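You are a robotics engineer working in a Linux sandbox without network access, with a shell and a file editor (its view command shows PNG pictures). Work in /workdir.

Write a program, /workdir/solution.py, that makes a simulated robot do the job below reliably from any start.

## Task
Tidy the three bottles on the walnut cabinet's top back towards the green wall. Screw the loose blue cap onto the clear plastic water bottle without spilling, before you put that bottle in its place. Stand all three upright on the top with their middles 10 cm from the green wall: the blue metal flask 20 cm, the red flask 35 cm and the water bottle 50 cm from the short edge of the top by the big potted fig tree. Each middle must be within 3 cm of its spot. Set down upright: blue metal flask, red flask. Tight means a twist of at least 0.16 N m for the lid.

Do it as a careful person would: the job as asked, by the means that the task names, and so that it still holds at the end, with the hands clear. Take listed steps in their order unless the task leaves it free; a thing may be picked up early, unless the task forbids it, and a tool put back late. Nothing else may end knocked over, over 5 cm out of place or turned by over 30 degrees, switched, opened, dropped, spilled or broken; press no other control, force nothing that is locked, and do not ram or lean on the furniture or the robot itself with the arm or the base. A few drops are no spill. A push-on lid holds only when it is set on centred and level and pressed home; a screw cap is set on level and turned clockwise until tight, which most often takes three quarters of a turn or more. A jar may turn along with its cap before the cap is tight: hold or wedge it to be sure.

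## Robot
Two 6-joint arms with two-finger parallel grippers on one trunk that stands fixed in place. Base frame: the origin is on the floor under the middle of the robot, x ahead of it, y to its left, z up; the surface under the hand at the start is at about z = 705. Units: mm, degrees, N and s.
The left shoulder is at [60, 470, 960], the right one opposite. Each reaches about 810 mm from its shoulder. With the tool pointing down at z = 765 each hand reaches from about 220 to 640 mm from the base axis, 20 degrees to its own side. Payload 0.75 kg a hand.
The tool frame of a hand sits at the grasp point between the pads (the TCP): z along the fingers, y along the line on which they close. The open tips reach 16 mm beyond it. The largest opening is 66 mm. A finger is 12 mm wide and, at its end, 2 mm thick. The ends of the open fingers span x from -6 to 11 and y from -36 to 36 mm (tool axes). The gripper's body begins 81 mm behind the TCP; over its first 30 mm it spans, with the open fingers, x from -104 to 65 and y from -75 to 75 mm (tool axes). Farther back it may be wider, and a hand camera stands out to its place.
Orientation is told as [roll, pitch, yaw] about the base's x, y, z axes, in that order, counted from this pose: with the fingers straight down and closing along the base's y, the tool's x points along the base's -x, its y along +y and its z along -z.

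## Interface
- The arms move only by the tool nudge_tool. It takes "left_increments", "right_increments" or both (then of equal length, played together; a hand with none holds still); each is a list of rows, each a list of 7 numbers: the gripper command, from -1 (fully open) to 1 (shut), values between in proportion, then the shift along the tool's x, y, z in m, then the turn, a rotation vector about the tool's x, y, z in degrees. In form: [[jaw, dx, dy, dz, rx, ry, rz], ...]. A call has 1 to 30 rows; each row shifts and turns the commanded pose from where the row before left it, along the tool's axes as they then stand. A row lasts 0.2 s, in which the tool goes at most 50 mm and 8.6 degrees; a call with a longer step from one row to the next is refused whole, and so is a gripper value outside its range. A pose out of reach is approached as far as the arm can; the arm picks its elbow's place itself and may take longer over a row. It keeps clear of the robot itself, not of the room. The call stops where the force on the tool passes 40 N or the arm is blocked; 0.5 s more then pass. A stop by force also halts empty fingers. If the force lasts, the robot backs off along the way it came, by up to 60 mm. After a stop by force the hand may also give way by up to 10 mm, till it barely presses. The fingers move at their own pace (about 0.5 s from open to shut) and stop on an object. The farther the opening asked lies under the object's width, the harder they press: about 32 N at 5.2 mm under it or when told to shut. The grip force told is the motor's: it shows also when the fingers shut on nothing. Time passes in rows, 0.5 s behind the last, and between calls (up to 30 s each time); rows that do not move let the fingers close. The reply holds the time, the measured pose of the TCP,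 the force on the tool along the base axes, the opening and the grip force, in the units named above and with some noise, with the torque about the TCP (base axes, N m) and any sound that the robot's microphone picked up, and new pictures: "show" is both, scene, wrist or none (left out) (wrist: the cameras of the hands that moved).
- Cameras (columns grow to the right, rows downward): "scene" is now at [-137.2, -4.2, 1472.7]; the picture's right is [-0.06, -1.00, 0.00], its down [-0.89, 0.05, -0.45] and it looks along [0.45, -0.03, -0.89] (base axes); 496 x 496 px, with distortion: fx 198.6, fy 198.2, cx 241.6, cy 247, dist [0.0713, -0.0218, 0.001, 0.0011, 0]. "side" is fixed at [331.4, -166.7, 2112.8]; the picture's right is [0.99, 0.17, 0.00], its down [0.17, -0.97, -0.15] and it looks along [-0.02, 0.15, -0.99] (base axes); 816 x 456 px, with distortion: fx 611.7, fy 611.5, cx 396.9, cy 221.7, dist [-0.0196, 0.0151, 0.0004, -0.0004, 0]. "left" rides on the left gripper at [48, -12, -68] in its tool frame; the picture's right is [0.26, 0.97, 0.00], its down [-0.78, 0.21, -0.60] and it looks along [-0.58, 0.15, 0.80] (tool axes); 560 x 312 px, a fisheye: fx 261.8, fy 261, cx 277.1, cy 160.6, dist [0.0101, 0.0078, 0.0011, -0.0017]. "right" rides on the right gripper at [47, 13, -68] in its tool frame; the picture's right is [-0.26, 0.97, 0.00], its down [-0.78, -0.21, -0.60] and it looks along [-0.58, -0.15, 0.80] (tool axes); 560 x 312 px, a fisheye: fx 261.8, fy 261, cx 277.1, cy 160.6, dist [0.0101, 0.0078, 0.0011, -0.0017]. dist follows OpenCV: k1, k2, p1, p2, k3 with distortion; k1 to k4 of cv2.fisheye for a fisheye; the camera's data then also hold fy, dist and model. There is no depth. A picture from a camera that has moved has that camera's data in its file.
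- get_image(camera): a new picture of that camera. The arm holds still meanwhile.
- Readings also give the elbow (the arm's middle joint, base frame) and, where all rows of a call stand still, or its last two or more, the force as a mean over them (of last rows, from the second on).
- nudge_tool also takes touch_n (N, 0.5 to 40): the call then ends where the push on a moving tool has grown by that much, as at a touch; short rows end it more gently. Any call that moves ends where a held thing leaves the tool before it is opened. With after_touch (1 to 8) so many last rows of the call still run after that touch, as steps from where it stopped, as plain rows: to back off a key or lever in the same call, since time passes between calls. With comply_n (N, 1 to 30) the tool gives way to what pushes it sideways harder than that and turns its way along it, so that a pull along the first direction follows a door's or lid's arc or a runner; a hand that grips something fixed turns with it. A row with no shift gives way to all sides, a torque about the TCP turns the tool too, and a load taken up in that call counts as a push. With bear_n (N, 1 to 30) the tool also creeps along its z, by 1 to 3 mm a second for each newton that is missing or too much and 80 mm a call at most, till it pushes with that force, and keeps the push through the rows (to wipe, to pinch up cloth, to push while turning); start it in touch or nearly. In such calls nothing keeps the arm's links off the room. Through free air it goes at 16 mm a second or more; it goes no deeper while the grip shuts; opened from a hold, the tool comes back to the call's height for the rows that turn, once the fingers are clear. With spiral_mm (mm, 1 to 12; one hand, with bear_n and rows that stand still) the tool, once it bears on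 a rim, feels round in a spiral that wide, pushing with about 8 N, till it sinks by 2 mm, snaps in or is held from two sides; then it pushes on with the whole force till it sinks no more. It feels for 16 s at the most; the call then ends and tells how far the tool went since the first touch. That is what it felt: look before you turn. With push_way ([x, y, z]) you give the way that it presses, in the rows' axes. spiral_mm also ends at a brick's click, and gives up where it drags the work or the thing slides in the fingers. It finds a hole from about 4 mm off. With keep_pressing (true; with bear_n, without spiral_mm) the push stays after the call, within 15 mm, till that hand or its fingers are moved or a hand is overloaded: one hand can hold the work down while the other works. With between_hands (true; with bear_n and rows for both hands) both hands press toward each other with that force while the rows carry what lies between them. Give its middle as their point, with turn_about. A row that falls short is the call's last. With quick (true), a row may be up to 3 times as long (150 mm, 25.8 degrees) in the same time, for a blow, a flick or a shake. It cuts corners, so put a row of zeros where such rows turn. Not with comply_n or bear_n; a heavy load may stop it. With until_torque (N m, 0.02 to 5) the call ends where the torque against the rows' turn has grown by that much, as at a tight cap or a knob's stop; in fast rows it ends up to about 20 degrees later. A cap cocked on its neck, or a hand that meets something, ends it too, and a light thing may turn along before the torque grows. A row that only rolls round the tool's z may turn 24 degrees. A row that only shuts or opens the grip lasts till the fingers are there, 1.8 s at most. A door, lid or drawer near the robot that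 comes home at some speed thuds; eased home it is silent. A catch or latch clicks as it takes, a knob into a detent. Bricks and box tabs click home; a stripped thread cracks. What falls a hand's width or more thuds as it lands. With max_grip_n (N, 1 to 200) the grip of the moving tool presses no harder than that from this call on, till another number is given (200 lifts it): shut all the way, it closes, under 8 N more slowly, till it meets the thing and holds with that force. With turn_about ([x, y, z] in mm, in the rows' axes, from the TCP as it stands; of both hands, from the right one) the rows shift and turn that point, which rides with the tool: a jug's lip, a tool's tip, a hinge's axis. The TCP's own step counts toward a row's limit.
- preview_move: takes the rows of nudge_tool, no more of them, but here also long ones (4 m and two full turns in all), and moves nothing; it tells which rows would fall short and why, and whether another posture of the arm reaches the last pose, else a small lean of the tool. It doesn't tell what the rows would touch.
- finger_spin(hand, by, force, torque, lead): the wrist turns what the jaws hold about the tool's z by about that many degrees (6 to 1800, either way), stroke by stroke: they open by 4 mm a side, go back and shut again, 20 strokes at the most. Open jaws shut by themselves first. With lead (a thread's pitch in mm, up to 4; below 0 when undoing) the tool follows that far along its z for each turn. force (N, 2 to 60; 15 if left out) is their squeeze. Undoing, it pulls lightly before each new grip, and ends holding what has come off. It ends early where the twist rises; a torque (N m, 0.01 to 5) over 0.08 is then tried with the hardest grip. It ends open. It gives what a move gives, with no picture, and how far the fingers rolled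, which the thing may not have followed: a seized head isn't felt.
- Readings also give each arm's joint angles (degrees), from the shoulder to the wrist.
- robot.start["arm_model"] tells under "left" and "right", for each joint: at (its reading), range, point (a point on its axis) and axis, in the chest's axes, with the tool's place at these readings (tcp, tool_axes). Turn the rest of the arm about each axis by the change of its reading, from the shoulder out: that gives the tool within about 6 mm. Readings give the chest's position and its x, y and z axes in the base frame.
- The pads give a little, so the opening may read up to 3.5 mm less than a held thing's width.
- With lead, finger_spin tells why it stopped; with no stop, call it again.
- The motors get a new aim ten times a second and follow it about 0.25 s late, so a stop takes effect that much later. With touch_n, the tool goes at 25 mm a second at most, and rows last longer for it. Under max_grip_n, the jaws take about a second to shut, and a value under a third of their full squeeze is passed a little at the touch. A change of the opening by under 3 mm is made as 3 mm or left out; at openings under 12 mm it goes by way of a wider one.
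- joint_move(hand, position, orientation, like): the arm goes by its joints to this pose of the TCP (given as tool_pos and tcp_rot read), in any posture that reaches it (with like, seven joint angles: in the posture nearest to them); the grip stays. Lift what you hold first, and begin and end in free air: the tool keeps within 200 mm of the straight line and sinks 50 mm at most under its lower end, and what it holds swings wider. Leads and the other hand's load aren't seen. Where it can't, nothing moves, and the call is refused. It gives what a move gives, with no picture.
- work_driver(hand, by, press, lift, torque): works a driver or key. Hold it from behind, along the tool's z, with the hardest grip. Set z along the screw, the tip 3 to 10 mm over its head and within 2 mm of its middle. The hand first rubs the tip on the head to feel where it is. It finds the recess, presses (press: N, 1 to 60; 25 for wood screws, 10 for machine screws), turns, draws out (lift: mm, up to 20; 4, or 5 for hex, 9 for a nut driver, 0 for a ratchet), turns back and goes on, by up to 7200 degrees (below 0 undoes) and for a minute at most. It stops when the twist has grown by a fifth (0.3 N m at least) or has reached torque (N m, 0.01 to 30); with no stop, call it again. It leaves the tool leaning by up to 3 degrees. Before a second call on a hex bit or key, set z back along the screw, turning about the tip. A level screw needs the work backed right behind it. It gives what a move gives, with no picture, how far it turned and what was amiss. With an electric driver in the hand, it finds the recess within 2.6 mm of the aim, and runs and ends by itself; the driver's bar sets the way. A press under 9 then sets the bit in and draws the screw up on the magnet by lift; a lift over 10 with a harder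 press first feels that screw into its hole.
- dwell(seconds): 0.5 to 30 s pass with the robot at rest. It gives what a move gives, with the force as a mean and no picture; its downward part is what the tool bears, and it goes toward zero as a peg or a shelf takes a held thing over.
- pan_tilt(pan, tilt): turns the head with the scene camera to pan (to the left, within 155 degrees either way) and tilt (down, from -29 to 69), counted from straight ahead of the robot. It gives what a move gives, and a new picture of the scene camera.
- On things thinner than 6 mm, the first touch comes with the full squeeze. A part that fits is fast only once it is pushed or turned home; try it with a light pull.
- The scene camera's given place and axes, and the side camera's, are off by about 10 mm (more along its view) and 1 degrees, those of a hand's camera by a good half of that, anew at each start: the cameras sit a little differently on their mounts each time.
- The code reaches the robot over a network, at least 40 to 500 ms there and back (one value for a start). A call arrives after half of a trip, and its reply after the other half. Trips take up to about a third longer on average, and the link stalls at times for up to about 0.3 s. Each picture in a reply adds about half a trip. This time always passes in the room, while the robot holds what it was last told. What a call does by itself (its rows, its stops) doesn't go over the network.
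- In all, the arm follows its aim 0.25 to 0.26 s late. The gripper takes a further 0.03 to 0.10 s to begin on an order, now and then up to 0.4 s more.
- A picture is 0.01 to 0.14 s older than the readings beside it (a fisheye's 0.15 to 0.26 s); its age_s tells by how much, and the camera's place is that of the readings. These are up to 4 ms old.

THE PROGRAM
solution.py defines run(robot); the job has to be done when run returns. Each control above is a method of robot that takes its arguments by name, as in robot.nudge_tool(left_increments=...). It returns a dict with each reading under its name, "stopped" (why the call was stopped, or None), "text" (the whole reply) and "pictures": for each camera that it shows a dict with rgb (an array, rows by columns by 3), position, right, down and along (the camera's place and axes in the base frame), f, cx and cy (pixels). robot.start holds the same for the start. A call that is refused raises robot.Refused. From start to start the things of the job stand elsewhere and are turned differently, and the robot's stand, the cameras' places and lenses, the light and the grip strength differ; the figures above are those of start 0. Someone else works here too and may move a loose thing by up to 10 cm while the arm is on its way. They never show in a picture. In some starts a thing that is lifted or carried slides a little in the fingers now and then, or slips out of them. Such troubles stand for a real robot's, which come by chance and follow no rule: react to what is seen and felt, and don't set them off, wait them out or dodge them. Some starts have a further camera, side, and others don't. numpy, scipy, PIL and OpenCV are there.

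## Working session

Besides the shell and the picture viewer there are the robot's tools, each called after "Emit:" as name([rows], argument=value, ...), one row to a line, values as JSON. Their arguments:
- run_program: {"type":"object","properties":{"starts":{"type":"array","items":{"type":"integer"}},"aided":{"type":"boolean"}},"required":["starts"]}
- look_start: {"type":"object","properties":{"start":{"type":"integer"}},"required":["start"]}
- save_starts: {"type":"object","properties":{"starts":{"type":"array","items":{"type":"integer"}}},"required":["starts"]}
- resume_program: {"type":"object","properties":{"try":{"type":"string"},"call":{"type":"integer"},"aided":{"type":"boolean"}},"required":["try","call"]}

Start 0 reads:
t: 0.0
left_tool_pos: [269.4, 108.0, 1088.2]
left_tcp_rot: [0.6, 0.3, -0.1]
left_force: [0.6, 0.1, 0.4]
left_moment: [0.06, -0.02, 0.02]
left_opening: 65.9
left_finger_force: 0.1
left_joint angles: [59.9, 12.8, 0.0, 67.9, 0.0, 100.0, 59.8]
left_elbow: [122.1, 362.0, 1239.0]
right_tool_pos: [398.3, -245.2, 1024.2]
right_tcp_rot: [-0.3, 0.4, 0.1]
right_force: [-0.6, -0.8, -0.8]
right_moment: [-0.03, -0.03, 0.03]
right_opening: 65.9
right_finger_force: 0.0
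right_joint angles: [33.6, 9.6, 0.0, 84.5, 0.0, 86.4, 33.5]
right_elbow: [151.0, -410.1, 1246.0]
chest position: [0.1, 0.0, 960.0]
chest axes: [[1.0, 0.0, 0.0], [0.0, 1.0, 0.0], [0.0, 0.0, 1.0]]
head pan, tilt: [-3.5, 63.0]
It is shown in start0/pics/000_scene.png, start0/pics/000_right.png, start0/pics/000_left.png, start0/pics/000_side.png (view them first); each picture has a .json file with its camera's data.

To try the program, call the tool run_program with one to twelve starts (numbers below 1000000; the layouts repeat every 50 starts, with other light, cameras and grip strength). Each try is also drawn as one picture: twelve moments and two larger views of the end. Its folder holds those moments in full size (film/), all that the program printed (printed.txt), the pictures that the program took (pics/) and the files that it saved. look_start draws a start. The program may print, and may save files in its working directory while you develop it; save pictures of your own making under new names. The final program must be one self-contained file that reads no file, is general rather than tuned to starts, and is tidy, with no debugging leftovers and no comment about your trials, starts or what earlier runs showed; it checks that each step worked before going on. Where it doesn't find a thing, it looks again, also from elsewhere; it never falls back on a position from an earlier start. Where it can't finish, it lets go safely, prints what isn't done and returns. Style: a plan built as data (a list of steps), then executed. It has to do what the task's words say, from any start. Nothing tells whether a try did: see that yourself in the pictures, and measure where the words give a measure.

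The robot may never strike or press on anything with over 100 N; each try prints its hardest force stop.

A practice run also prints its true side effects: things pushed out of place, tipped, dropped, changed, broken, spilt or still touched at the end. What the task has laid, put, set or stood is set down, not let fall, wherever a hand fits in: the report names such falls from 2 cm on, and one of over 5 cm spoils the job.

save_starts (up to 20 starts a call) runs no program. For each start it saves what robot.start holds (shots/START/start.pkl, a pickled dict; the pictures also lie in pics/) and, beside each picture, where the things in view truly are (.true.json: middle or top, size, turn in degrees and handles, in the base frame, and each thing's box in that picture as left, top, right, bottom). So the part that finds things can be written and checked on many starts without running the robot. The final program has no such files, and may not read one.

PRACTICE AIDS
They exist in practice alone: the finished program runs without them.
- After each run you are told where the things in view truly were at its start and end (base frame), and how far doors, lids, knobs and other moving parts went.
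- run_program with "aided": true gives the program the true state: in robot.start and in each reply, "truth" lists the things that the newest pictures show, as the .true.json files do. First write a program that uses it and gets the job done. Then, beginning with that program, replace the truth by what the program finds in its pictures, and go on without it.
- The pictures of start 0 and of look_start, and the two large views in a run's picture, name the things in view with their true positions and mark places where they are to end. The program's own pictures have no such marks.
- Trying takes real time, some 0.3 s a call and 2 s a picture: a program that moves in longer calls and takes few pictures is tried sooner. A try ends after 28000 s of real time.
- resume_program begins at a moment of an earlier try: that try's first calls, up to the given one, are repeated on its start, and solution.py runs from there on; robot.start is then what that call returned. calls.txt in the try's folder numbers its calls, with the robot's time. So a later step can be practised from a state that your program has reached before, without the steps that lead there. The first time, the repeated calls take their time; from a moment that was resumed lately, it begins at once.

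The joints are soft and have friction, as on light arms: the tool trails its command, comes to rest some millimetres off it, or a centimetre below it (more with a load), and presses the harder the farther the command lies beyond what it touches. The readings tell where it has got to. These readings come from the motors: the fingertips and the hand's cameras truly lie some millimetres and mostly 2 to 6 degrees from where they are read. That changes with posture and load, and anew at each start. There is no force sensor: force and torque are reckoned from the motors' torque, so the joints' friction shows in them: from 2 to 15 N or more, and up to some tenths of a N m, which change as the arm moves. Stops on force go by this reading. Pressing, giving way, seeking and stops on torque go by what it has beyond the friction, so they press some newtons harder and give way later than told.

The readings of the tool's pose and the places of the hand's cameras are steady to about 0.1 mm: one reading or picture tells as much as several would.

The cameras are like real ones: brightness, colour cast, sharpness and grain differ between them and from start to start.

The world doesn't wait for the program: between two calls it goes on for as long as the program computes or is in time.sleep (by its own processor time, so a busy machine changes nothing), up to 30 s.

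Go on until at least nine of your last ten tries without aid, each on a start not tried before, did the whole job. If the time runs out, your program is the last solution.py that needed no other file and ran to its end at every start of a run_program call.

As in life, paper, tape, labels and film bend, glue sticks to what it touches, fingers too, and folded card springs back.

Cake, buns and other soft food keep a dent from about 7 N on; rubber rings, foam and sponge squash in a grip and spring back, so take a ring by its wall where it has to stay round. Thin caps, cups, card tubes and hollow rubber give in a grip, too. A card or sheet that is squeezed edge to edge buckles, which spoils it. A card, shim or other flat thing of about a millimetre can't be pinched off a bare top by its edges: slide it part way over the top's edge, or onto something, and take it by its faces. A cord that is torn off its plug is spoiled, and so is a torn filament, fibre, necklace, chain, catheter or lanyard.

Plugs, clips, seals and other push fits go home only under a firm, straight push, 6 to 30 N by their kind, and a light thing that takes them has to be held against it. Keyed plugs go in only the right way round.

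```bash
cd /workdir; ls -laR . | head -50; for f in start0/pics/*.json; do echo $f; cat $f; echo; done; nproc; free -g; python3 -c "import numpy, scipy, cv2, PIL; print(numpy.__version__, scipy.__version__, cv2.__version__, PIL.__version__)"; python3 --version; pip list 2>/dev/null
```

```text
.:
total 16
drwxr-xr-x  4 agent agent 4096 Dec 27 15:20 .
drwxr-xr-x 22 root  root  4096 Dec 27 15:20 ..
drwxr-xr-x  2 agent agent 4096 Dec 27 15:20 pics
drwxr-xr-x  3 agent agent 4096 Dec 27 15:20 start0

./pics:
total 8
drwxr-xr-x 2 agent agent 4096 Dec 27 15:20 .
drwxr-xr-x 4 agent agent 4096 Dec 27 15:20 ..

./start0:
total 12
drwxr-xr-x 3 agent agent 4096 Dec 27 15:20 .
drwxr-xr-x 4 agent agent 4096 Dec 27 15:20 ..
drwxr-xr-x 2 agent agent 4096 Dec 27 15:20 pics

./start0/pics:
total 1300
drwxr-xr-x 2 agent agent   4096 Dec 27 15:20 .
drwxr-xr-x 3 agent agent   4096 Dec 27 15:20 ..
-rw-r--r-- 1 agent agent    268 Jan  1  1970 000_left.json
-rw-r--r-- 1 agent agent 254312 Jan  1  1970 000_left.png
-rw-r--r-- 1 agent agent    273 Jan  1  1970 000_right.json
-rw-r--r-- 1 agent agent 245011 Jan  1  1970 000_right.png
-rw-r--r-- 1 agent agent    274 Jan  1  1970 000_scene.json
-rw-r--r-- 1 agent agent 289087 Jan  1  1970 000_scene.png
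-rw-r--r-- 1 agent agent    274 Jan  1  1970 000_side.json
-rw-r--r-- 1 agent agent 510029 Jan  1  1970 000_side.png
start0/pics/000_left.json
{"position": [220.3, 93.1, 1156.6], "right": [-0.2548, 0.967, 0.0106], "down": [0.7783, 0.1986, 0.5956], "along": [0.5739, 0.16, -0.8031], "f": 261.8, "cx": 277.1, "cy": 160.6, "fy": 261.0, "dist": [0.0101, 0.0078, 0.0011, -0.0017], "model": "fisheye", "age_s": 0.211}
start0/pics/000_right.json
{"position": [352.2, -232.6, 1092.0], "right": [0.2547, 0.967, -0.007], "down": [0.7793, -0.2009, 0.5935], "along": [0.5725, -0.1566, -0.8048], "f": 261.8, "cx": 277.1, "cy": 160.6, "fy": 261.0, "dist": [0.0101, 0.0078, 0.0011, -0.0017], "model": "fisheye", "age_s": 0.177}
start0/pics/000_scene.json
{"position": [-137.2, -4.2, 1472.7], "right": [-0.0604, -0.9982, 0.0], "down": [-0.8897, 0.0538, -0.4534], "along": [0.4526, -0.0274, -0.8913], "f": 198.6, "cx": 241.6, "cy": 247.0, "fy": 198.2, "dist": [0.0713, -0.0218, 0.001, 0.0011, 0], "model": "radial", "age_s": 0.019}
start0/pics/000_side.json
{"position": [331.4, -166.7, 2112.8], "right": [0.9857, 0.1685, 0.0], "down": [0.1667, -0.9749, -0.1477], "along": [-0.0249, 0.1456, -0.989], "f": 611.7, "cx": 396.9, "cy": 221.7, "fy": 611.5, "dist": [-0.0196, 0.0151, 0.0004, -0.0004, 0], "model": "radial", "age_s": 0.049}
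2
               total        used        free      shared  buff/cache   available
Mem:               3           0           3           0           0           3
Swap:              0           0           0
2.3.5 1.16.1 4.12.0 12.3.0
Python 3.13.15
```

View /workdir/start0/pics/000_scene.png

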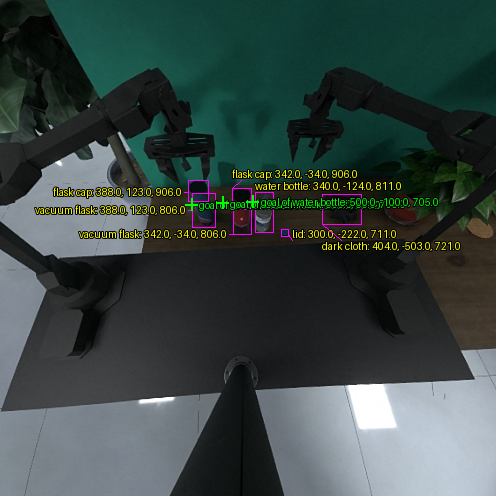

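View /workdir/start0/pics/000_right.png

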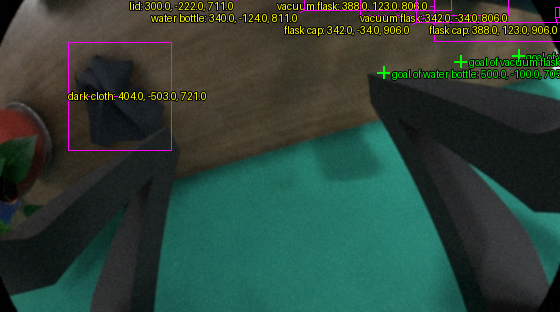

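View /workdir/start0/pics/000_left.png

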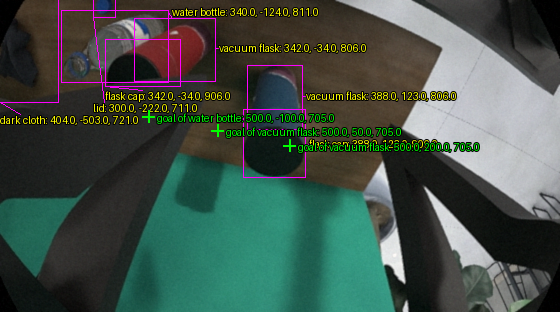

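View /workdir/start0/pics/000_side.png

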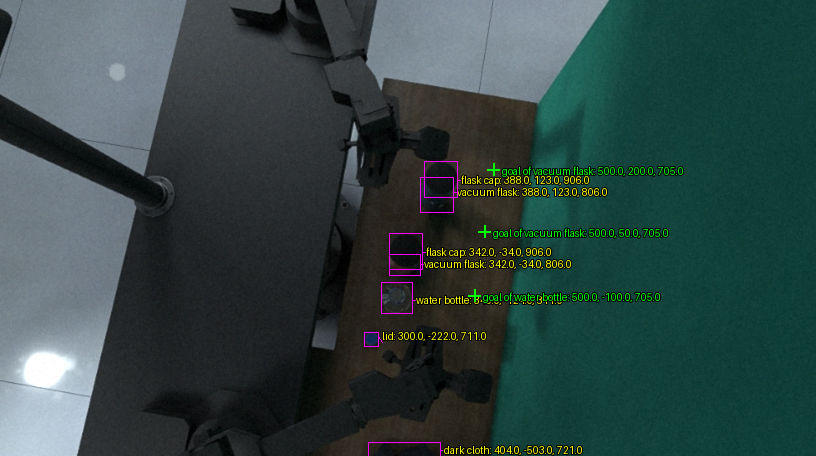

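Emit:
save_starts(starts=[0,1,2,3,4,5,6,7,8,9,10,11,12,13,14,15,16,17,18,19])

```text
shots/0: start.pkl, pics/000_scene.true.json, pics/000_right.true.json, pics/000_left.true.json, pics/000_side.true.json
shots/1: start.pkl, pics/000_scene.true.json, pics/000_right.true.json, pics/000_left.true.json, pics/000_side.true.json
shots/2: start.pkl, pics/000_scene.true.json, pics/000_right.true.json, pics/000_left.true.json, pics/000_side.true.json
shots/3: start.pkl, pics/000_scene.true.json, pics/000_right.true.json, pics/000_left.true.json, pics/000_side.true.json
shots/4: start.pkl, pics/000_scene.true.json, pics/000_right.true.json, pics/000_left.true.json, pics/000_side.true.json
shots/5: start.pkl, pics/000_scene.true.json, pics/000_right.true.json, pics/000_left.true.json, pics/000_side.true.json
shots/6: start.pkl, pics/000_scene.true.json, pics/000_right.true.json, pics/000_left.true.json, pics/000_side.true.json
shots/7: start.pkl, pics/000_scene.true.json, pics/000_right.true.json, pics/000_left.true.json, pics/000_side.true.json
shots/8: start.pkl, pics/000_scene.true.json, pics/000_right.true.json, pics/000_left.true.json, pics/000_side.true.json
shots/9: start.pkl, pics/000_scene.true.json, pics/000_right.true.json, pics/000_left.true.json, pics/000_side.true.json
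shots/10: start.pkl, pics/000_scene.true.json, pics/000_right.true.json, pics/000_left.true.json, pics/000_side.true.json
shots/11: start.pkl, pics/000_scene.true.json, pics/000_right.true.json, pics/000_left.true.json, pics/000_side.true.json
shots/12: start.pkl, pics/000_scene.true.json, pics/000_right.true.json, pics/000_left.true.json, pics/000_side.true.json
shots/13: start.pkl, pics/000_scene.true.json, pics/000_right.true.json, pics/000_left.true.json, pics/000_side.true.json
shots/14: start.pkl, pics/000_scene.true.json, pics/000_right.true.json, pics/000_left.true.json, pics/000_side.true.json
shots/15: start.pkl, pics/000_scene.true.json, pics/000_right.true.json, pics/000_left.true.json, pics/000_side.true.json
shots/16: start.pkl, pics/000_scene.true.json, pics/000_right.true.json, pics/000_left.true.json, pics/000_side.true.json
shots/17: start.pkl, pics/000_scene.true.json, pics/000_right.true.json, pics/000_left.true.json, pics/000_side.true.json
shots/18: start.pkl, pics/000_scene.true.json, pics/000_right.true.json, pics/000_left.true.json, pics/000_side.true.json
shots/19: start.pkl, pics/000_scene.true.json, pics/000_right.true.json, pics/000_left.true.json, pics/000_side.true.json
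```

```bash
cd /workdir; ls shots shots/0 shots/0/pics; cat shots/0/pics/000_scene.true.json; echo; python3 -c "
import pickle
s=pickle.load(open('shots/0/start.pkl','rb'))
for k,v in s.items():
    if k=='pictures':
        for c,p in v.items():
            print(c,{a:(b if a!='rgb' else b.shape) for a,b in p.items()})
    else: print(k,repr(v))
"
```

```text
shots:
0
1
10
11
12
13
14
15
16
17
18
19
2
3
4
5
6
7
8
9

shots/0:
pics
start.pkl

shots/0/pics:
000_left.json
000_left.png
000_left.true.json
000_right.json
000_right.png
000_right.true.json
000_scene.json
000_scene.png
000_scene.true.json
000_side.json
000_side.png
000_side.true.json
{"time_s": 0.0, "things": [{"name": "vacuum flask", "centre": [388.0, 123.0, 806.0], "size": [66.0, 66.0, 203.0], "yaw": 4.0, "tilt": 0, "foot_top_z": [705.0, 908.0], "box": [192, 193, 215, 227]}, {"name": "narrow walnut top", "top": [410.0, 69.0, 705.0], "size": [653.0, 364.0], "yaw": -90.0}, {"name": "vacuum flask", "centre": [342.0, -34.0, 806.0], "size": [66.0, 66.0, 203.0], "yaw": 63.0, "tilt": 0, "foot_top_z": [705.0, 908.0], "box": [233, 203, 251, 234]}, {"name": "water bottle", "centre": [340.0, -124.0, 811.0], "size": [64.0, 64.0, 213.0], "yaw": -90.0, "tilt": 0, "foot_top_z": [705.0, 918.0], "box": [255, 192, 273, 232]}, {"name": "flask cap", "centre": [388.0, 123.0, 906.0], "size": [66.0, 66.0, 41.0], "yaw": 4.0, "tilt": 0, "foot_top_z": [885.0, 926.0], "box": [188, 180, 208, 201]}, {"name": "flask cap", "centre": [342.0, -34.0, 906.0], "size": [66.0, 66.0, 41.0], "yaw": 63.0, "tilt": 0, "foot_top_z": [885.0, 926.0], "box": [232, 188, 251, 209]}, {"name": "lid", "centre": [300.0, -222.0, 711.0], "size": [32.0, 32.0, 13.0], "yaw": -90.0, "tilt": 0, "foot_top_z": [705.0, 718.0], "box": [281, 229, 288, 236]}, {"name": "dark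 cloth", "centre": [404.0, -503.0, 721.0], "corners": [[501.0, -462.0, 710.0], [366.0, -441.0, 706.0], [333.0, -540.0, 721.0], [461.0, -610.0, 706.0]], "top_z": 754.0, "own_corners": [[384.0, -483.0, 706.0], [333.0, -540.0, 721.0], [461.0, -610.0, 706.0], [463.0, -463.0, 706.0]], "lies_open": 0.37, "box": [322, 194, 361, 224]}]}
stopped None
text 't: 0.0\nleft_tool_pos: [269.4, 108.0, 1088.2]\nleft_tcp_rot: [0.6, 0.3, -0.1]\nleft_force: [0.6, 0.1, 0.4]\nleft_moment: [0.06, -0.02, 0.02]\nleft_opening: 65.9\nleft_finger_force: 0.1\nleft_joint angles: [59.9, 12.8, 0.0, 67.9, 0.0, 100.0, 59.8]\nleft_elbow: [122.1, 362.0, 1239.0]\nright_tool_pos: [398.3, -245.2, 1024.2]\nright_tcp_rot: [-0.3, 0.4, 0.1]\nright_force: [-0.6, -0.8, -0.8]\nright_moment: [-0.03, -0.03, 0.03]\nright_opening: 65.9\nright_finger_force: 0.0\nright_joint angles: [33.6, 9.6, 0.0, 84.5, 0.0, 86.4, 33.5]\nright_elbow: [151.0, -410.1, 1246.0]\nchest position: [0.1, 0.0, 960.0]\nchest axes: [[1.0, 0.0, 0.0], [0.0, 1.0, 0.0], [0.0, 0.0, 1.0]]\nhead pan, tilt: [-3.5, 63.0]'
t 0.0
left_tool_pos [269.4, 108.0, 1088.2]
left_tcp_rot [0.6, 0.3, -0.1]
left_force [0.6, 0.1, 0.4]
left_moment [0.06, -0.02, 0.02]
left_opening 65.9
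left_finger_force 0.1
left_joint angles [59.9, 12.8, 0.0, 67.9, 0.0, 100.0, 59.8]
left_elbow [122.1, 362.0, 1239.0]
right_tool_pos [398.3, -245.2, 1024.2]
right_tcp_rot [-0.3, 0.4, 0.1]
right_force [-0.6, -0.8, -0.8]
right_moment [-0.03, -0.03, 0.03]
right_opening 65.9
right_finger_force 0.0
right_joint angles [33.6, 9.6, 0.0, 84.5, 0.0, 86.4, 33.5]
right_elbow [151.0, -410.1, 1246.0]
chest position [0.1, 0.0, 960.0]
chest axes [[1.0, 0.0, 0.0], [0.0, 1.0, 0.0], [0.0, 0.0, 1.0]]
head pan, tilt [-3.5, 63.0]
scene {'position': array([-137.2,   -4.2, 1472.7]), 'right': array([-0.0604, -0.9982,  0.    ]), 'down': array([-0.8897,  0.0538, -0.4534]), 'along': array([ 0.4526, -0.0274, -0.8913]), 'f': 198.6, 'cx': 241.6, 'cy': 247.0, 'fy': 198.2, 'dist': array([ 0.0713, -0.0218,  0.001 ,  0.0011,  0.    ]), 'model': 'radial', 'age_s': 0.019, 'rgb': (496, 496, 3)}
right {'position': array([ 352.2, -232.6, 1092. ]), 'right': array([ 0.2547,  0.967 , -0.007 ]), 'down': array([ 0.7793, -0.2009,  0.5935]), 'along': array([ 0.5725, -0.1566, -0.8048]), 'f': 261.8, 'cx': 277.1, 'cy': 160.6, 'fy': 261.0, 'dist': array([ 0.0101,  0.0078,  0.0011, -0.0017]), 'model': 'fisheye', 'age_s': 0.177, 'rgb': (312, 560, 3)}
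left {'position': array([ 220.3,   93.1, 1156.6]), 'right': array([-0.2548,  0.967 ,  0.0106]), 'down': array([0.7783, 0.1986, 0.5956]), 'along': array([ 0.5739,  0.16  , -0.8031]), 'f': 261.8, 'cx': 277.1, 'cy': 160.6, 'fy': 261.0, 'dist': array([ 0.0101,  0.0078,  0.0011, -0.0017]), 'model': 'fisheye', 'age_s': 0.211, 'rgb': (312, 560, 3)}
side {'position': array([ 331.4, -166.7, 2112.8]), 'right': array([0.9857, 0.1685, 0.    ]), 'down': array([ 0.1667, -0.9749, -0.1477]), 'along': array([-0.0249,  0.1456, -0.989 ]), 'f': 611.7, 'cx': 396.9, 'cy': 221.7, 'fy': 611.5, 'dist': array([-0.0196,  0.0151,  0.0004, -0.0004,  0.    ]), 'model': 'radial', 'age_s': 0.049, 'rgb': (456, 816, 3)}
arm_model {'left': {'at': [59.95, 12.79, 0.0, 67.9, 0.04, 99.98, 59.83], 'range': [[-175.0, 175.0], [-104.0, 70.0], [0.0, 0.0], [2.0, 178.0], [-175.0, 175.0], [-105.0, 126.0], [-175.0, 175.0]], 'point': [[60.0, 470.0, -48.1], [60.0, 470.0, 0.0], [60.0, 470.0, 0.0], [122.3, 362.3, 279.4], [221.2, 191.4, 311.7], [270.6, 106.0, 327.9], [269.9, 107.0, 223.2]], 'axis': [[0.0, 0.0, -1.0], [0.8655, 0.5008, 0.0], [0.0, 0.0, 0.0], [0.8655, 0.5008, 0.0], [-0.4942, 0.8541, -0.1618], [0.8656, 0.5007, -0.0008], [0.0065, -0.0097, 0.9999]], 'slides': [False, False, False, False, False, False, False], 'tcp': [269.4, 107.9, 128.2], 'tool_axes': [[-1.0, 0.0014, 0.0057], [0.0014, 1.0, 0.0097], [-0.0057, 0.0097, -0.9999]]}, 'right': {'at': [33.65, 9.65, 0.0, 84.53, -0.01, 86.41, 33.53], 'range': [[-175.0, 175.0], [-104.0, 70.0], [0.0, 0.0], [2.0, 178.0], [-175.0, 175.0], [-105.0, 126.0], [-175.0, 175.0]], 'point': [[60.0, -470.0, -48.0], [60.0, -470.0, 0.0], [60.0, -470.0, 0.0], [150.7, -409.6, 285.8], [316.8, -299.1, 271.2], [399.8, -243.8, 263.9], [398.9, -244.4, 159.2]], 'axis': [[0.0, 0.0, 1.0], [-0.5541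, 0.8324, 0.0], [0.0, 0.0, 0.0], [-0.5541, 0.8324, 0.0], [0.8302, 0.5526, -0.0728], [-0.5541, 0.8324, -0.0002], [-0.0084, -0.0059, -0.9999]], 'slides': [False, False, False, False, False, False, False], 'tcp': [398.2, -245.0, 64.2], 'tool_axes': [[-1.0, -0.0013, 0.0076], [-0.0014, 1.0, -0.0058], [-0.0076, -0.0059, -1.0]]}}
```

Emit:
save_starts(starts=[20,21,22,23,24,25,26,27,28,29,30,31,32,33,34,35,36,37,38,39])

```text
shots/20: start.pkl, pics/000_scene.true.json, pics/000_right.true.json, pics/000_left.true.json, pics/000_side.true.json
shots/21: start.pkl, pics/000_scene.true.json, pics/000_right.true.json, pics/000_left.true.json, pics/000_side.true.json
shots/22: start.pkl, pics/000_scene.true.json, pics/000_right.true.json, pics/000_left.true.json, pics/000_side.true.json
shots/23: start.pkl, pics/000_scene.true.json, pics/000_right.true.json, pics/000_left.true.json, pics/000_side.true.json
shots/24: start.pkl, pics/000_scene.true.json, pics/000_right.true.json, pics/000_left.true.json, pics/000_side.true.json
shots/25: start.pkl, pics/000_scene.true.json, pics/000_right.true.json, pics/000_left.true.json, pics/000_side.true.json
shots/26: start.pkl, pics/000_scene.true.json, pics/000_right.true.json, pics/000_left.true.json, pics/000_side.true.json
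shots/27: start.pkl, pics/000_scene.true.json, pics/000_right.true.json, pics/000_left.true.json, pics/000_side.true.json
shots/28: start.pkl, pics/000_scene.true.json, pics/000_right.true.json, pics/000_left.true.json, pics/000_side.true.json
shots/29: start.pkl, pics/000_scene.true.json, pics/000_right.true.json, pics/000_left.true.json, pics/000_side.true.json
shots/30: start.pkl, pics/000_scene.true.json, pics/000_right.true.json, pics/000_left.true.json, pics/000_side.true.json
shots/31: start.pkl, pics/000_scene.true.json, pics/000_right.true.json, pics/000_left.true.json, pics/000_side.true.json
shots/32: start.pkl, pics/000_scene.true.json, pics/000_right.true.json, pics/000_left.true.json, pics/000_side.true.json
shots/33: start.pkl, pics/000_scene.true.json, pics/000_right.true.json, pics/000_left.true.json, pics/000_side.true.json
shots/34: start.pkl, pics/000_scene.true.json, pics/000_right.true.json, pics/000_left.true.json, pics/000_side.true.json
shots/35: start.pkl, pics/000_scene.true.json, pics/000_right.true.json, pics/000_left.true.json, pics/000_side.true.json
shots/36: start.pkl, pics/000_scene.true.json, pics/000_right.true.json, pics/000_left.true.json, pics/000_side.true.json
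shots/37: start.pkl, pics/000_scene.true.json, pics/000_right.true.json, pics/000_left.true.json, pics/000_side.true.json
shots/38: start.pkl, pics/000_scene.true.json, pics/000_right.true.json, pics/000_left.true.json, pics/000_side.true.json
shots/39: start.pkl, pics/000_scene.true.json, pics/000_right.true.json, pics/000_left.true.json, pics/000_side.true.json
```

```bash
cd /workdir; cat > summ.py <<'E'
import pickle, json, glob, os, sys
for i in sorted(int(d) for d in os.listdir('shots')):
    s=pickle.load(open(f'shots/{i}/start.pkl','rb'))
    T={}
    for f in glob.glob(f'shots/{i}/pics/*.true.json'):
        for t in json.load(open(f))['things']:
            key=(t['name'],tuple(t.get('centre',t.get('top'))))
            T[key]=t
    print(i, 'side' in s, s['head pan, tilt'], 'L',s['left_tool_pos'],'R',s['right_tool_pos'])
    for k,t in sorted(T.items()):
        if k[0] in('flask cap',): continue
        print('    ',k[0],[int(x) for x in k[1]],t.get('size'),t.get('yaw'),t.get('tilt'))
E
python3 summ.py | head -150
```

```text
0 False [-3.5, 63.0] L [269.4, 108.0, 1088.2] R [398.3, -245.2, 1024.2]
     dark cloth [404, -503, 721] None None None
     lid [300, -222, 711] [32.0, 32.0, 13.0] -90.0 0
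     narrow walnut top [410, 69, 705] [653.0, 364.0] -90.0 None
     vacuum flask [342, -34, 806] [66.0, 66.0, 203.0] 63.0 0
     vacuum flask [388, 123, 806] [66.0, 66.0, 203.0] 4.0 0
     water bottle [340, -124, 811] [64.0, 64.0, 213.0] -90.0 0
1 False [10.1, 54.6] L [315.8, 161.6, 1055.1] R [321.4, -148.6, 1024.6]
     lid [333, -180, 711] [32.0, 32.0, 13.0] -90.0 0
     narrow walnut top [410, 69, 705] [653.0, 364.0] -90.0 None
     vacuum flask [262, 71, 806] [66.0, 66.0, 203.0] 54.0 0
     vacuum flask [295, 269, 806] [66.0, 66.0, 203.0] -97.0 0
     water bottle [379, -59, 811] [64.0, 64.0, 213.0] 108.0 0
2 False [17.4, 50.3] L [349.2, 231.0, 1057.5] R [354.0, -27.0, 1024.6]
     lid [300, -60, 711] [32.0, 32.0, 13.0] -90.0 0
     narrow walnut top [410, 119, 705] [653.0, 364.0] -90.0 None
     vacuum flask [279, 367, 806] [66.0, 66.0, 203.0] 121.0 0
     vacuum flask [290, 197, 806] [66.0, 66.0, 203.0] 121.0 0
     water bottle [385, -26, 811] [64.0, 64.0, 213.0] -48.0 0
3 False [7.6, 46.8] L [352.0, 286.9, 1098.6] R [279.4, -77.6, 1094.6]
     lid [300, -157, 711] [32.0, 32.0, 13.0] -90.0 0
     narrow walnut top [410, 119, 705] [653.0, 364.0] -90.0 None
     vacuum flask [305, 357, 806] [66.0, 66.0, 203.0] -170.0 0
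     vacuum flask [318, 219, 806] [66.0, 66.0, 203.0] -75.0 0
     water bottle [267, -29, 811] [64.0, 64.0, 213.0] 64.0 0
4 False [6.8, 57.2] L [323.5, 145.0, 1024.5] R [315.7, -160.5, 1072.5]
     lid [350, -191, 711] [32.0, 32.0, 13.0] -90.0 0
     narrow walnut top [460, 19, 705] [653.0, 364.0] -90.0 None
     vacuum flask [330, 115, 806] [66.0, 66.0, 203.0] 154.0 0
     vacuum flask [412, 239, 806] [66.0, 66.0, 203.0] 113.0 0
     water bottle [331, -58, 811] [64.0, 64.0, 213.0] -112.0 0
5 False [9.2, 65.1] L [395.9, 221.3, 1023.7] R [278.0, -82.3, 1069.7]
     lid [330, -180, 711] [32.0, 32.0, 13.0] -90.0 0
     narrow walnut top [410, 68, 705] [653.0, 364.0] -90.0 None
     vacuum flask [261, 238, 806] [66.0, 66.0, 203.0] -59.0 0
     vacuum flask [337, 88, 806] [66.0, 66.0, 203.0] -106.0 0
     water bottle [376, -102, 811] [64.0, 64.0, 213.0] 179.0 0
6 False [5.0, 46.2] L [308.2, 175.0, 1088.3] R [338.5, -100.8, 1023.0]
     lid [300, -108, 711] [32.0, 32.0, 13.0] -90.0 0
     narrow walnut top [410, 18, 705] [653.0, 364.0] -90.0 None
     vacuum flask [291, 260, 806] [66.0, 66.0, 203.0] -175.0 0
     vacuum flask [363, 84, 806] [66.0, 66.0, 203.0] -146.0 0
     water bottle [323, -21, 811] [64.0, 64.0, 213.0] 63.0 0
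7 False [-3.2, 59.6] L [321.6, 148.7, 1023.6] R [335.9, -112.2, 1023.2]
     lid [294, -180, 711] [32.0, 32.0, 13.0] -90.0 0
     narrow walnut top [460, 69, 705] [653.0, 364.0] -90.0 None
     vacuum flask [345, 263, 806] [66.0, 66.0, 203.0] -177.0 0
     vacuum flask [390, 54, 806] [66.0, 66.0, 203.0] -123.0 0
     water bottle [402, -55, 811] [64.0, 64.0, 213.0] 20.0 0
8 False [-0.1, 59.4] L [330.0, 129.6, 1023.9] R [312.6, -166.4, 1070.7]
     lid [300, -268, 711] [32.0, 32.0, 13.0] -90.0 0
     narrow walnut top [410, 18, 705] [653.0, 364.0] -90.0 None
     vacuum flask [255, 0, 806] [66.0, 66.0, 203.0] -85.0 0
     vacuum flask [339, 254, 806] [66.0, 66.0, 203.0] 122.0 0
     water bottle [321, -122, 811] [64.0, 64.0, 213.0] 89.0 0
9 False [18.7, 61.4] L [327.5, 260.2, 1107.1] R [285.9, -48.6, 1044.5]
     lid [345, -130, 711] [32.0, 32.0, 13.0] -90.0 0
     narrow walnut top [410, 119, 705] [653.0, 364.0] -90.0 None
     vacuum flask [251, 152, 806] [66.0, 66.0, 203.0] -168.0 0
     vacuum flask [298, 261, 806] [66.0, 66.0, 203.0] 28.0 0
     water bottle [313, -4, 811] [64.0, 64.0, 213.0] -145.0 0
10 False [10.1, 45.5] L [325.3, 139.6, 1024.3] R [371.8, -191.2, 1024.5]
     lid [309, -230, 711] [32.0, 32.0, 13.0] -90.0 0
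     narrow walnut top [460, 18, 705] [653.0, 364.0] -90.0 None
     vacuum flask [324, -11, 806] [66.0, 66.0, 203.0] 157.0 0
     vacuum flask [375, 163, 806] [66.0, 66.0, 203.0] -78.0 0
     water bottle [336, -109, 811] [64.0, 64.0, 213.0] -16.0 0
11 False [7.6, 46.6] L [332.4, 121.4, 1023.3] R [313.7, -164.7, 1100.3]
     lid [310, -180, 711] [32.0, 32.0, 13.0] -90.0 0
     narrow walnut top [460, 69, 705] [653.0, 364.0] -90.0 None
     vacuum flask [305, 102, 806] [66.0, 66.0, 203.0] -110.0 0
     vacuum flask [418, 118, 806] [66.0, 66.0, 203.0] 70.0 0
     water bottle [384, -92, 811] [64.0, 64.0, 213.0] -90.0 0
12 False [13.5, 56.6] L [262.8, 123.0, 1089.8] R [322.3, -146.1, 1062.6]
     lid [300, -114, 711] [32.0, 32.0, 13.0] -90.0 0
     narrow walnut top [410, 69, 705] [653.0, 364.0] -90.0 None
     vacuum flask [342, 225, 806] [66.0, 66.0, 203.0] 163.0 0
     vacuum flask [344, 73, 806] [66.0, 66.0, 203.0] -46.0 0
     water bottle [373, -82, 811] [64.0, 64.0, 213.0] 92.0 0
13 False [15.5, 56.6] L [314.9, 163.4, 1076.6] R [274.0, -95.4, 1062.4]
     lid [350, -226, 711] [32.0, 32.0, 13.0] -90.0 0
     narrow walnut top [460, 69, 705] [653.0, 364.0] -90.0 None
     vacuum flask [366, 286, 806] [66.0, 66.0, 203.0] 146.0 0
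     vacuum flask [374, 40, 806] [66.0, 66.0, 203.0] 79.0 0
     water bottle [368, -88, 811] [64.0, 64.0, 213.0] -58.0 0
14 False [2.6, 42.7] L [272.3, 98.9, 1090.8] R [310.1, -171.0, 1115.0]
     lid [292, -230, 711] [32.0, 32.0, 13.0] -90.0 0
     narrow walnut top [460, 18, 705] [653.0, 364.0] -90.0 None
     vacuum flask [344, 234, 806] [66.0, 66.0, 203.0] 51.0 0
     vacuum flask [390, 31, 806] [66.0, 66.0, 203.0] -130.0 0
     water bottle [379, -153, 811] [64.0, 64.0, 213.0] 176.0 0
15 False [-1.1, 64.7] L [263.8, 120.7, 1073.2] R [323.6, -143.9, 1059.8]
     lid [300, -176, 711] [32.0, 32.0, 13.0] -90.0 0
     narrow walnut top [410, -31, 705] [653.0, 364.0] -90.0 None
     vacuum flask [274, 45, 806] [66.0, 66.0, 203.0] 21.0 0
     vacuum flask [385, 224, 806] [66.0, 66.0, 203.0] -134.0 0
     water bottle [326, -62, 811] [64.0, 64.0, 213.0] 127.0 0
16 False [10.0, 54.3] L [327.6, 133.2, 1023.3] R [271.5, -102.0, 1093.4]
     lid [250, -222, 711] [32.0, 32.0, 13.0] -90.0 0
     narrow walnut top [360, 69, 705] [653.0, 364.0] -90.0 None
     vacuum flask [272, 162, 806] [66.0, 66.0, 203.0] -7.0 0
     vacuum flask [330, 289, 806] [66.0, 66.0, 203.0] 107.0 0
     water bottle [251, -97, 811] [64.0, 64.0, 213.0] 100.0 0
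17 False [22.6, 52.6] L [325.8, 262.6, 1126.2] R [286.8, -44.0, 1081.8]
     lid [331, -130, 711] [32.0, 32.0, 13.0] -90.0 0
     narrow walnut top [410, 118, 705] [653.0, 364.0] -90.0 None
     vacuum flask [293, 301, 806] [66.0, 66.0, 203.0] -25.0 0
     vacuum flask [388, 172, 806] [66.0, 66.0, 203.0] 150.0 0
     water bottle [327, 58, 811] [64.0, 64.0, 213.0] -106.0 0
18 False [6.1, 61.4] L [325.4, 140.6, 1023.7] R [334.9, -114.8, 1023.7]
     lid [300, -128, 711] [32.0, 32.0, 13.0] -90.0 0
     narrow walnut top [410, 19, 705] [653.0, 364.0] -90.0 None
     vacuum flask [279, 270, 806] [66.0, 66.0, 203.0] -105.0 0
     vacuum flask [366, 120, 806] [66.0, 66.0, 203.0] -83.0 0
     water bottle [372, -39, 811] [64.0, 64.0, 213.0] 131.0 0
19 False [-6.0, 57.7] L [338.0, 106.3, 1023.1] R [367.3, -199.0, 1024.1]
     lid [350, -258, 711] [32.0, 32.0, 13.0] -90.0 0
     narrow walnut top [460, 18, 705] [653.0, 364.0] -90.0 None
     vacuum flask [335, 36, 806] [66.0, 66.0, 203.0] 96.0 0
     vacuum flask [393, 191, 806] [66.0, 66.0, 203.0] -18.0 0
     water bottle [352, -142, 811] [64.0, 64.0, 213.0] -161.0 0
20 False [6.2, 58.0] L [322.5, 146.7, 1023.5] R [308.3, -174.7, 1067.2]
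     lid [350, -223, 711] [32.0, 32.0, 13.0] -90.0 0
     narrow walnut top [460, 68, 705] [653.0, 364.0] -90.0 None
     vacuum flask [326, 133, 806] [66.0, 66.0, 203.0] 95.0 0
     vacuum flask [419, 20, 806] [66.0, 66.0, 203.0] 121.0 0
     water bottle [307, -111, 811] [64.0, 64.0, 213.0] -47.0 0
21 False [16.9, 61.6] L [281.7, 215.5, 1151.0] R [343.5, -84.9, 1023.1]
     lid [331, -130, 711] [32.0, 32.0, 13.0] -90.0 0
     narrow walnut top [410, 118, 705] [653.0, 364.0] -90.0 None
     vacuum flask [329, 70, 806] [66.0, 66.0, 203.0] 52.0 0
     vacuum flask [376, 314, 806] [66.0, 66.0, 203.0] 119.0 0
     water bottle [297, -34, 811] [64.0, 64.0, 213.0] 117.0 0
22 False [3.0, 55.0] L [314.4, 163.9, 1103.3] R [327.7, -134.5, 1023.3]
     lid [300, -142, 711] [32.0, 32.0, 13.0] -90.0 0
     narrow walnut top [410, 19, 705] [653.0, 364.0] -90.0 None
     vacuum flask [273, 270, 806] [66.0, 66.0, 203.0] 128.0 0
     vacuum flask [302, 81, 806] [66.0, 66.0, 203.0] 37.0 0
     water bottle [373, -61, 811] [64.0, 64.0, 213.0] -144.0 0
23 False [16.2, 50.0] L [397.5, 280.0, 1060.3] R [347.4, -67.7, 1022.6]
     lid [300, -68, 711] [32.0, 32.0, 13.0] -90.0 0
     narrow walnut top [410, 119, 705] [653.0, 364.0] -90.0 None
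     vacuum flask [290, 359, 806] [66.0, 66.0, 203.0] 119.0 0
     vacuum flask [315, 125, 806] [66.0, 66.0, 203.0] -3.0 0
     water bottle [273, 31, 811] [64.0, 64.0, 213.0] -14.0 0
24 False [5.0, 59.1] L [286.0, 210.0, 1131.9] R [347.7, -65.8, 1023.0]
     lid [300, -82, 711] [32.0, 32.0, 13.0] -90.0 0
     narrow walnut top [410, 118, 705] [653.0, 364.0] -90.0 None
     vacuum flask [269, 200, 806] [66.0, 66.0, 203.0] -8.0 0
     vacuum flask [273, 292, 806] [66.0, 66.0, 203.0] -168.0 0
```

```bash
cd /workdir; cat > summ.py <<'E'
import pickle, json, glob, os, sys
for i in sorted(int(d) for d in os.listdir('shots')):
    s=pickle.load(open(f'shots/{i}/start.pkl','rb'))
    T={}
    for f in glob.glob(f'shots/{i}/pics/*.true.json'):
        for t in json.load(open(f))['things']:
            key=(t['name'],tuple(t.get('centre',t.get('top'))))
            T[key]=t
    out=[]
    for k,t in sorted(T.items()):
        if k[0] in('flask cap',): continue
        out.append(f"{k[0].split()[-1]}({int(k[1][0])},{int(k[1][1])})"+(f"y{t['yaw']}" if 'top' in k[0] else ''))
    print(i, 'S' if 'side' in s['pictures'] else '-', ' '.join(out), s['pictures']['scene']['rgb'].shape[:2], s['pictures']['scene']['f'], s['pictures']['left']['f'])
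E
python3 summ.py; python3 - <<'E'
from PIL import Image
ims=[Image.open(f'/workdir/shots/{i}/pics/000_scene.png') for i in range(6)]
W=Image.new('RGB',(496*3,496*2))
for k,im in enumerate(ims): W.paste(im,((k%3)*496,(k//3)*496))
W.save('/tmp/m.png')
E
```

```text
0 S cloth(404,-503) lid(300,-222) top(410,69)y-90.0 flask(342,-34) flask(388,123) bottle(340,-124) (496, 496) 198.6 261.8
1 S lid(333,-180) top(410,69)y-90.0 flask(262,71) flask(295,269) bottle(379,-59) (496, 496) 226.1 261.8
2 S lid(300,-60) top(410,119)y-90.0 flask(279,367) flask(290,197) bottle(385,-26) (496, 496) 210.1 261.8
3 S lid(300,-157) top(410,119)y-90.0 flask(305,357) flask(318,219) bottle(267,-29) (496, 496) 216.6 261.8
4 S lid(350,-191) top(460,19)y-90.0 flask(330,115) flask(412,239) bottle(331,-58) (496, 496) 212.7 261.8
5 S lid(330,-180) top(410,68)y-90.0 flask(261,238) flask(337,88) bottle(376,-102) (496, 496) 230.5 261.8
6 S lid(300,-108) top(410,18)y-90.0 flask(291,260) flask(363,84) bottle(323,-21) (496, 496) 195.5 261.8
7 S lid(294,-180) top(460,69)y-90.0 flask(345,263) flask(390,54) bottle(402,-55) (496, 496) 203.6 261.8
8 S lid(300,-268) top(410,18)y-90.0 flask(255,0) flask(339,254) bottle(321,-122) (496, 496) 217.9 261.8
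9 S lid(345,-130) top(410,119)y-90.0 flask(251,152) flask(298,261) bottle(313,-4) (496, 496) 227.5 261.8
10 S lid(309,-230) top(460,18)y-90.0 flask(324,-11) flask(375,163) bottle(336,-109) (496, 496) 202.8 261.8
11 S lid(310,-180) top(460,69)y-90.0 flask(305,102) flask(418,118) bottle(384,-92) (496, 496) 235.6 261.8
12 S lid(300,-114) top(410,69)y-90.0 flask(342,225) flask(344,73) bottle(373,-82) (496, 496) 243.4 261.8
13 S lid(350,-226) top(460,69)y-90.0 flask(366,286) flask(374,40) bottle(368,-88) (496, 496) 212.8 261.8
14 S lid(292,-230) top(460,18)y-90.0 flask(344,234) flask(390,31) bottle(379,-153) (496, 496) 206.6 261.8
15 S lid(300,-176) top(410,-31)y-90.0 flask(274,45) flask(385,224) bottle(326,-62) (496, 496) 200.2 261.8
16 S lid(250,-222) top(360,69)y-90.0 flask(272,162) flask(330,289) bottle(251,-97) (496, 496) 225.3 261.8
17 S lid(331,-130) top(410,118)y-90.0 flask(293,301) flask(388,172) bottle(327,58) (496, 496) 194.8 261.8
18 S lid(300,-128) top(410,19)y-90.0 flask(279,270) flask(366,120) bottle(372,-39) (496, 496) 234.9 261.8
19 S lid(350,-258) top(460,18)y-90.0 flask(335,36) flask(393,191) bottle(352,-142) (496, 496) 217.5 261.8
20 S lid(350,-223) top(460,68)y-90.0 flask(326,133) flask(419,20) bottle(307,-111) (496, 496) 197.2 261.8
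21 S lid(331,-130) top(410,118)y-90.0 flask(329,70) flask(376,314) bottle(297,-34) (496, 496) 196.2 261.8
22 S lid(300,-142) top(410,19)y-90.0 flask(273,270) flask(302,81) bottle(373,-61) (496, 496) 233.9 261.8
23 S lid(300,-68) top(410,119)y-90.0 flask(290,359) flask(315,125) bottle(273,31) (496, 496) 231.2 261.8
24 S lid(300,-82) top(410,118)y-90.0 flask(269,200) flask(273,292) bottle(292,-9) (496, 496) 208.8 261.8
25 S lid(303,-230) top(460,19)y-90.0 flask(329,-12) flask(335,221) bottle(437,-62) (496, 496) 217.2 261.8
26 S lid(300,-147) top(410,18)y-90.0 flask(313,238) flask(371,38) bottle(372,-62) (496, 496) 208.7 261.8
27 S lid(345,-230) top(410,18)y-90.0 flask(349,2) flask(388,107) bottle(381,-153) (496, 496) 201.5 261.8
28 S lid(300,-272) top(410,18)y-90.0 flask(255,27) flask(308,258) bottle(304,-120) (496, 496) 208.8 261.8
29 S lid(300,-277) top(410,18)y-90.0 flask(297,130) flask(342,-52) bottle(367,-179) (496, 496) 197.5 261.8
30 S lid(300,-274) top(410,18)y-90.0 flask(324,-81) flask(368,88) bottle(278,-178) (496, 496) 206.3 261.8
31 S lid(300,-228) flask(260,248) flask(387,83) bottle(373,-14) (496, 496) 231.9 261.8
32 S lid(252,-180) top(410,69)y-90.0 flask(290,260) flask(311,72) bottle(302,-115) (496, 496) 219.7 261.8
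33 S lid(331,-130) top(410,119)y-90.0 flask(270,85) flask(360,326) bottle(278,-32) (496, 496) 204.1 261.8
34 S lid(350,-202) top(460,19)y-90.0 flask(323,174) flask(416,24) bottle(392,-80) (496, 496) 208.0 261.8
35 S lid(319,-230) top(460,18)y-90.0 flask(371,62) flask(414,176) bottle(332,-133) (496, 496) 241.0 261.8
36 S lid(313,-180) top(460,69)y-90.0 flask(345,111) flask(357,222) bottle(437,-33) (496, 496) 234.9 261.8
37 S lid(300,-182) top(410,18)y-90.0 flask(286,252) flask(366,28) bottle(270,-59) (496, 496) 209.0 261.8
38 S lid(300,-116) top(410,69)y-90.0 flask(289,226) flask(323,75) bottle(390,-109) (496, 496) 213.1 261.8
39 S cloth(404,-503) lid(331,-180) top(410,68)y-90.0 flask(374,168) flask(386,-41) bottle(272,-95) (496, 496) 233.0 261.8
```

View /tmp/m.png

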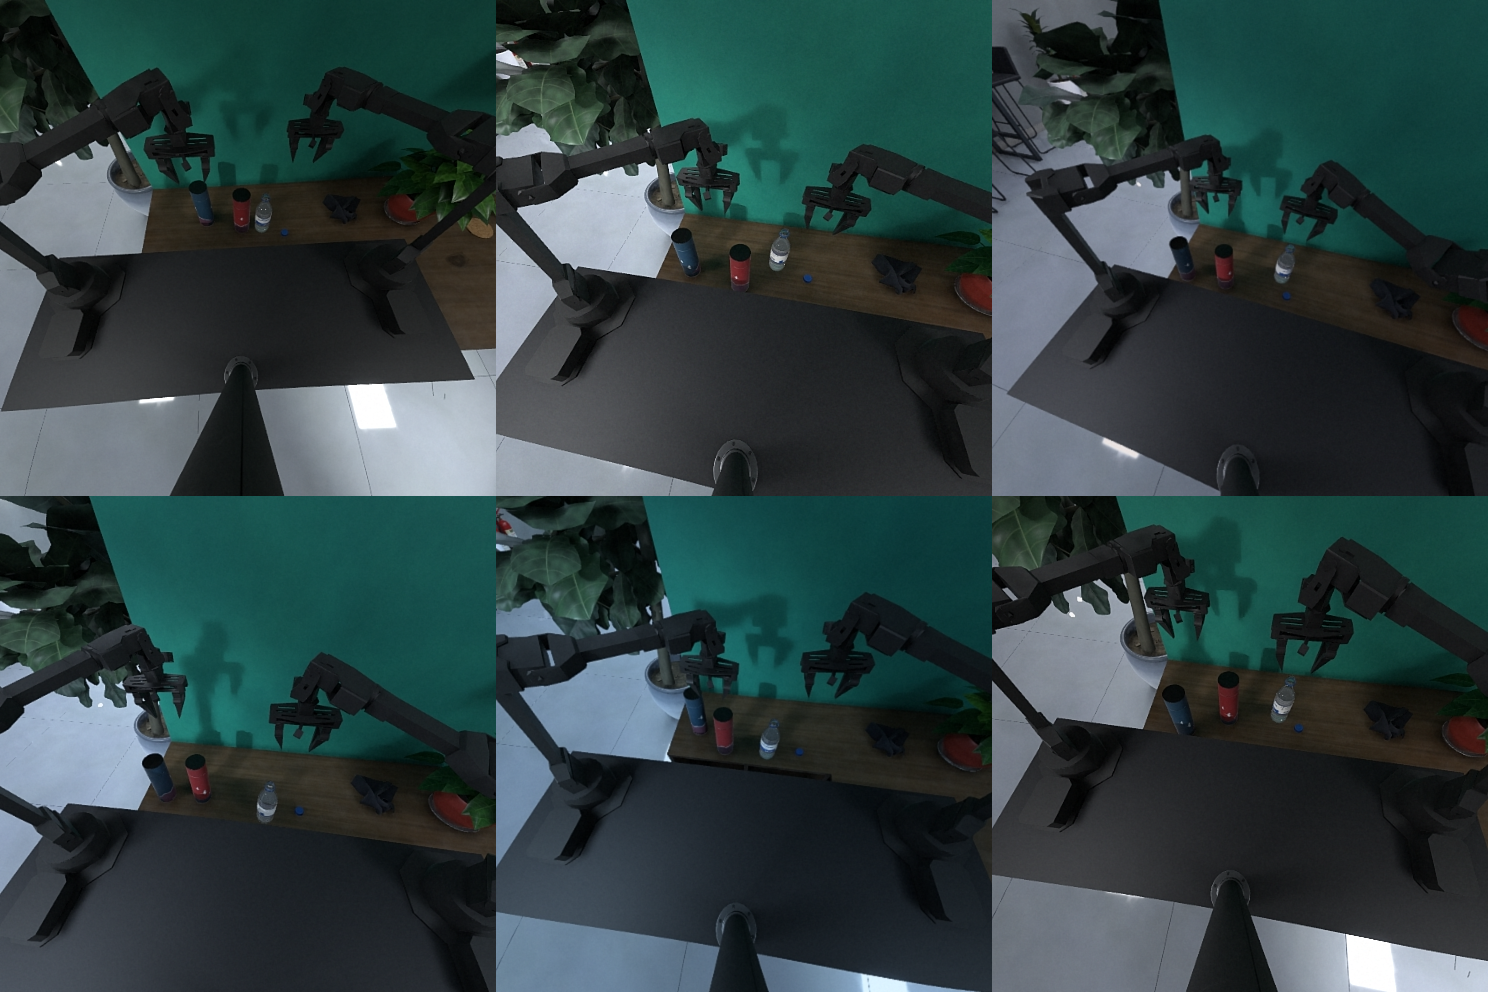

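```bash
cd /workdir; python3 - <<'E'
from PIL import Image
ids=[(0,'left'),(1,'left'),(3,'right'),(9,'left'),(15,'left'),(13,'right')]
W=Image.new('RGB',(560*3,312*2))
for k,(i,c) in enumerate(ids): W.paste(Image.open(f'/workdir/shots/{i}/pics/000_{c}.png'),((k%3)*560,(k//3)*312))
W.save('/tmp/m.png')
E
```

```text
(no output)
```

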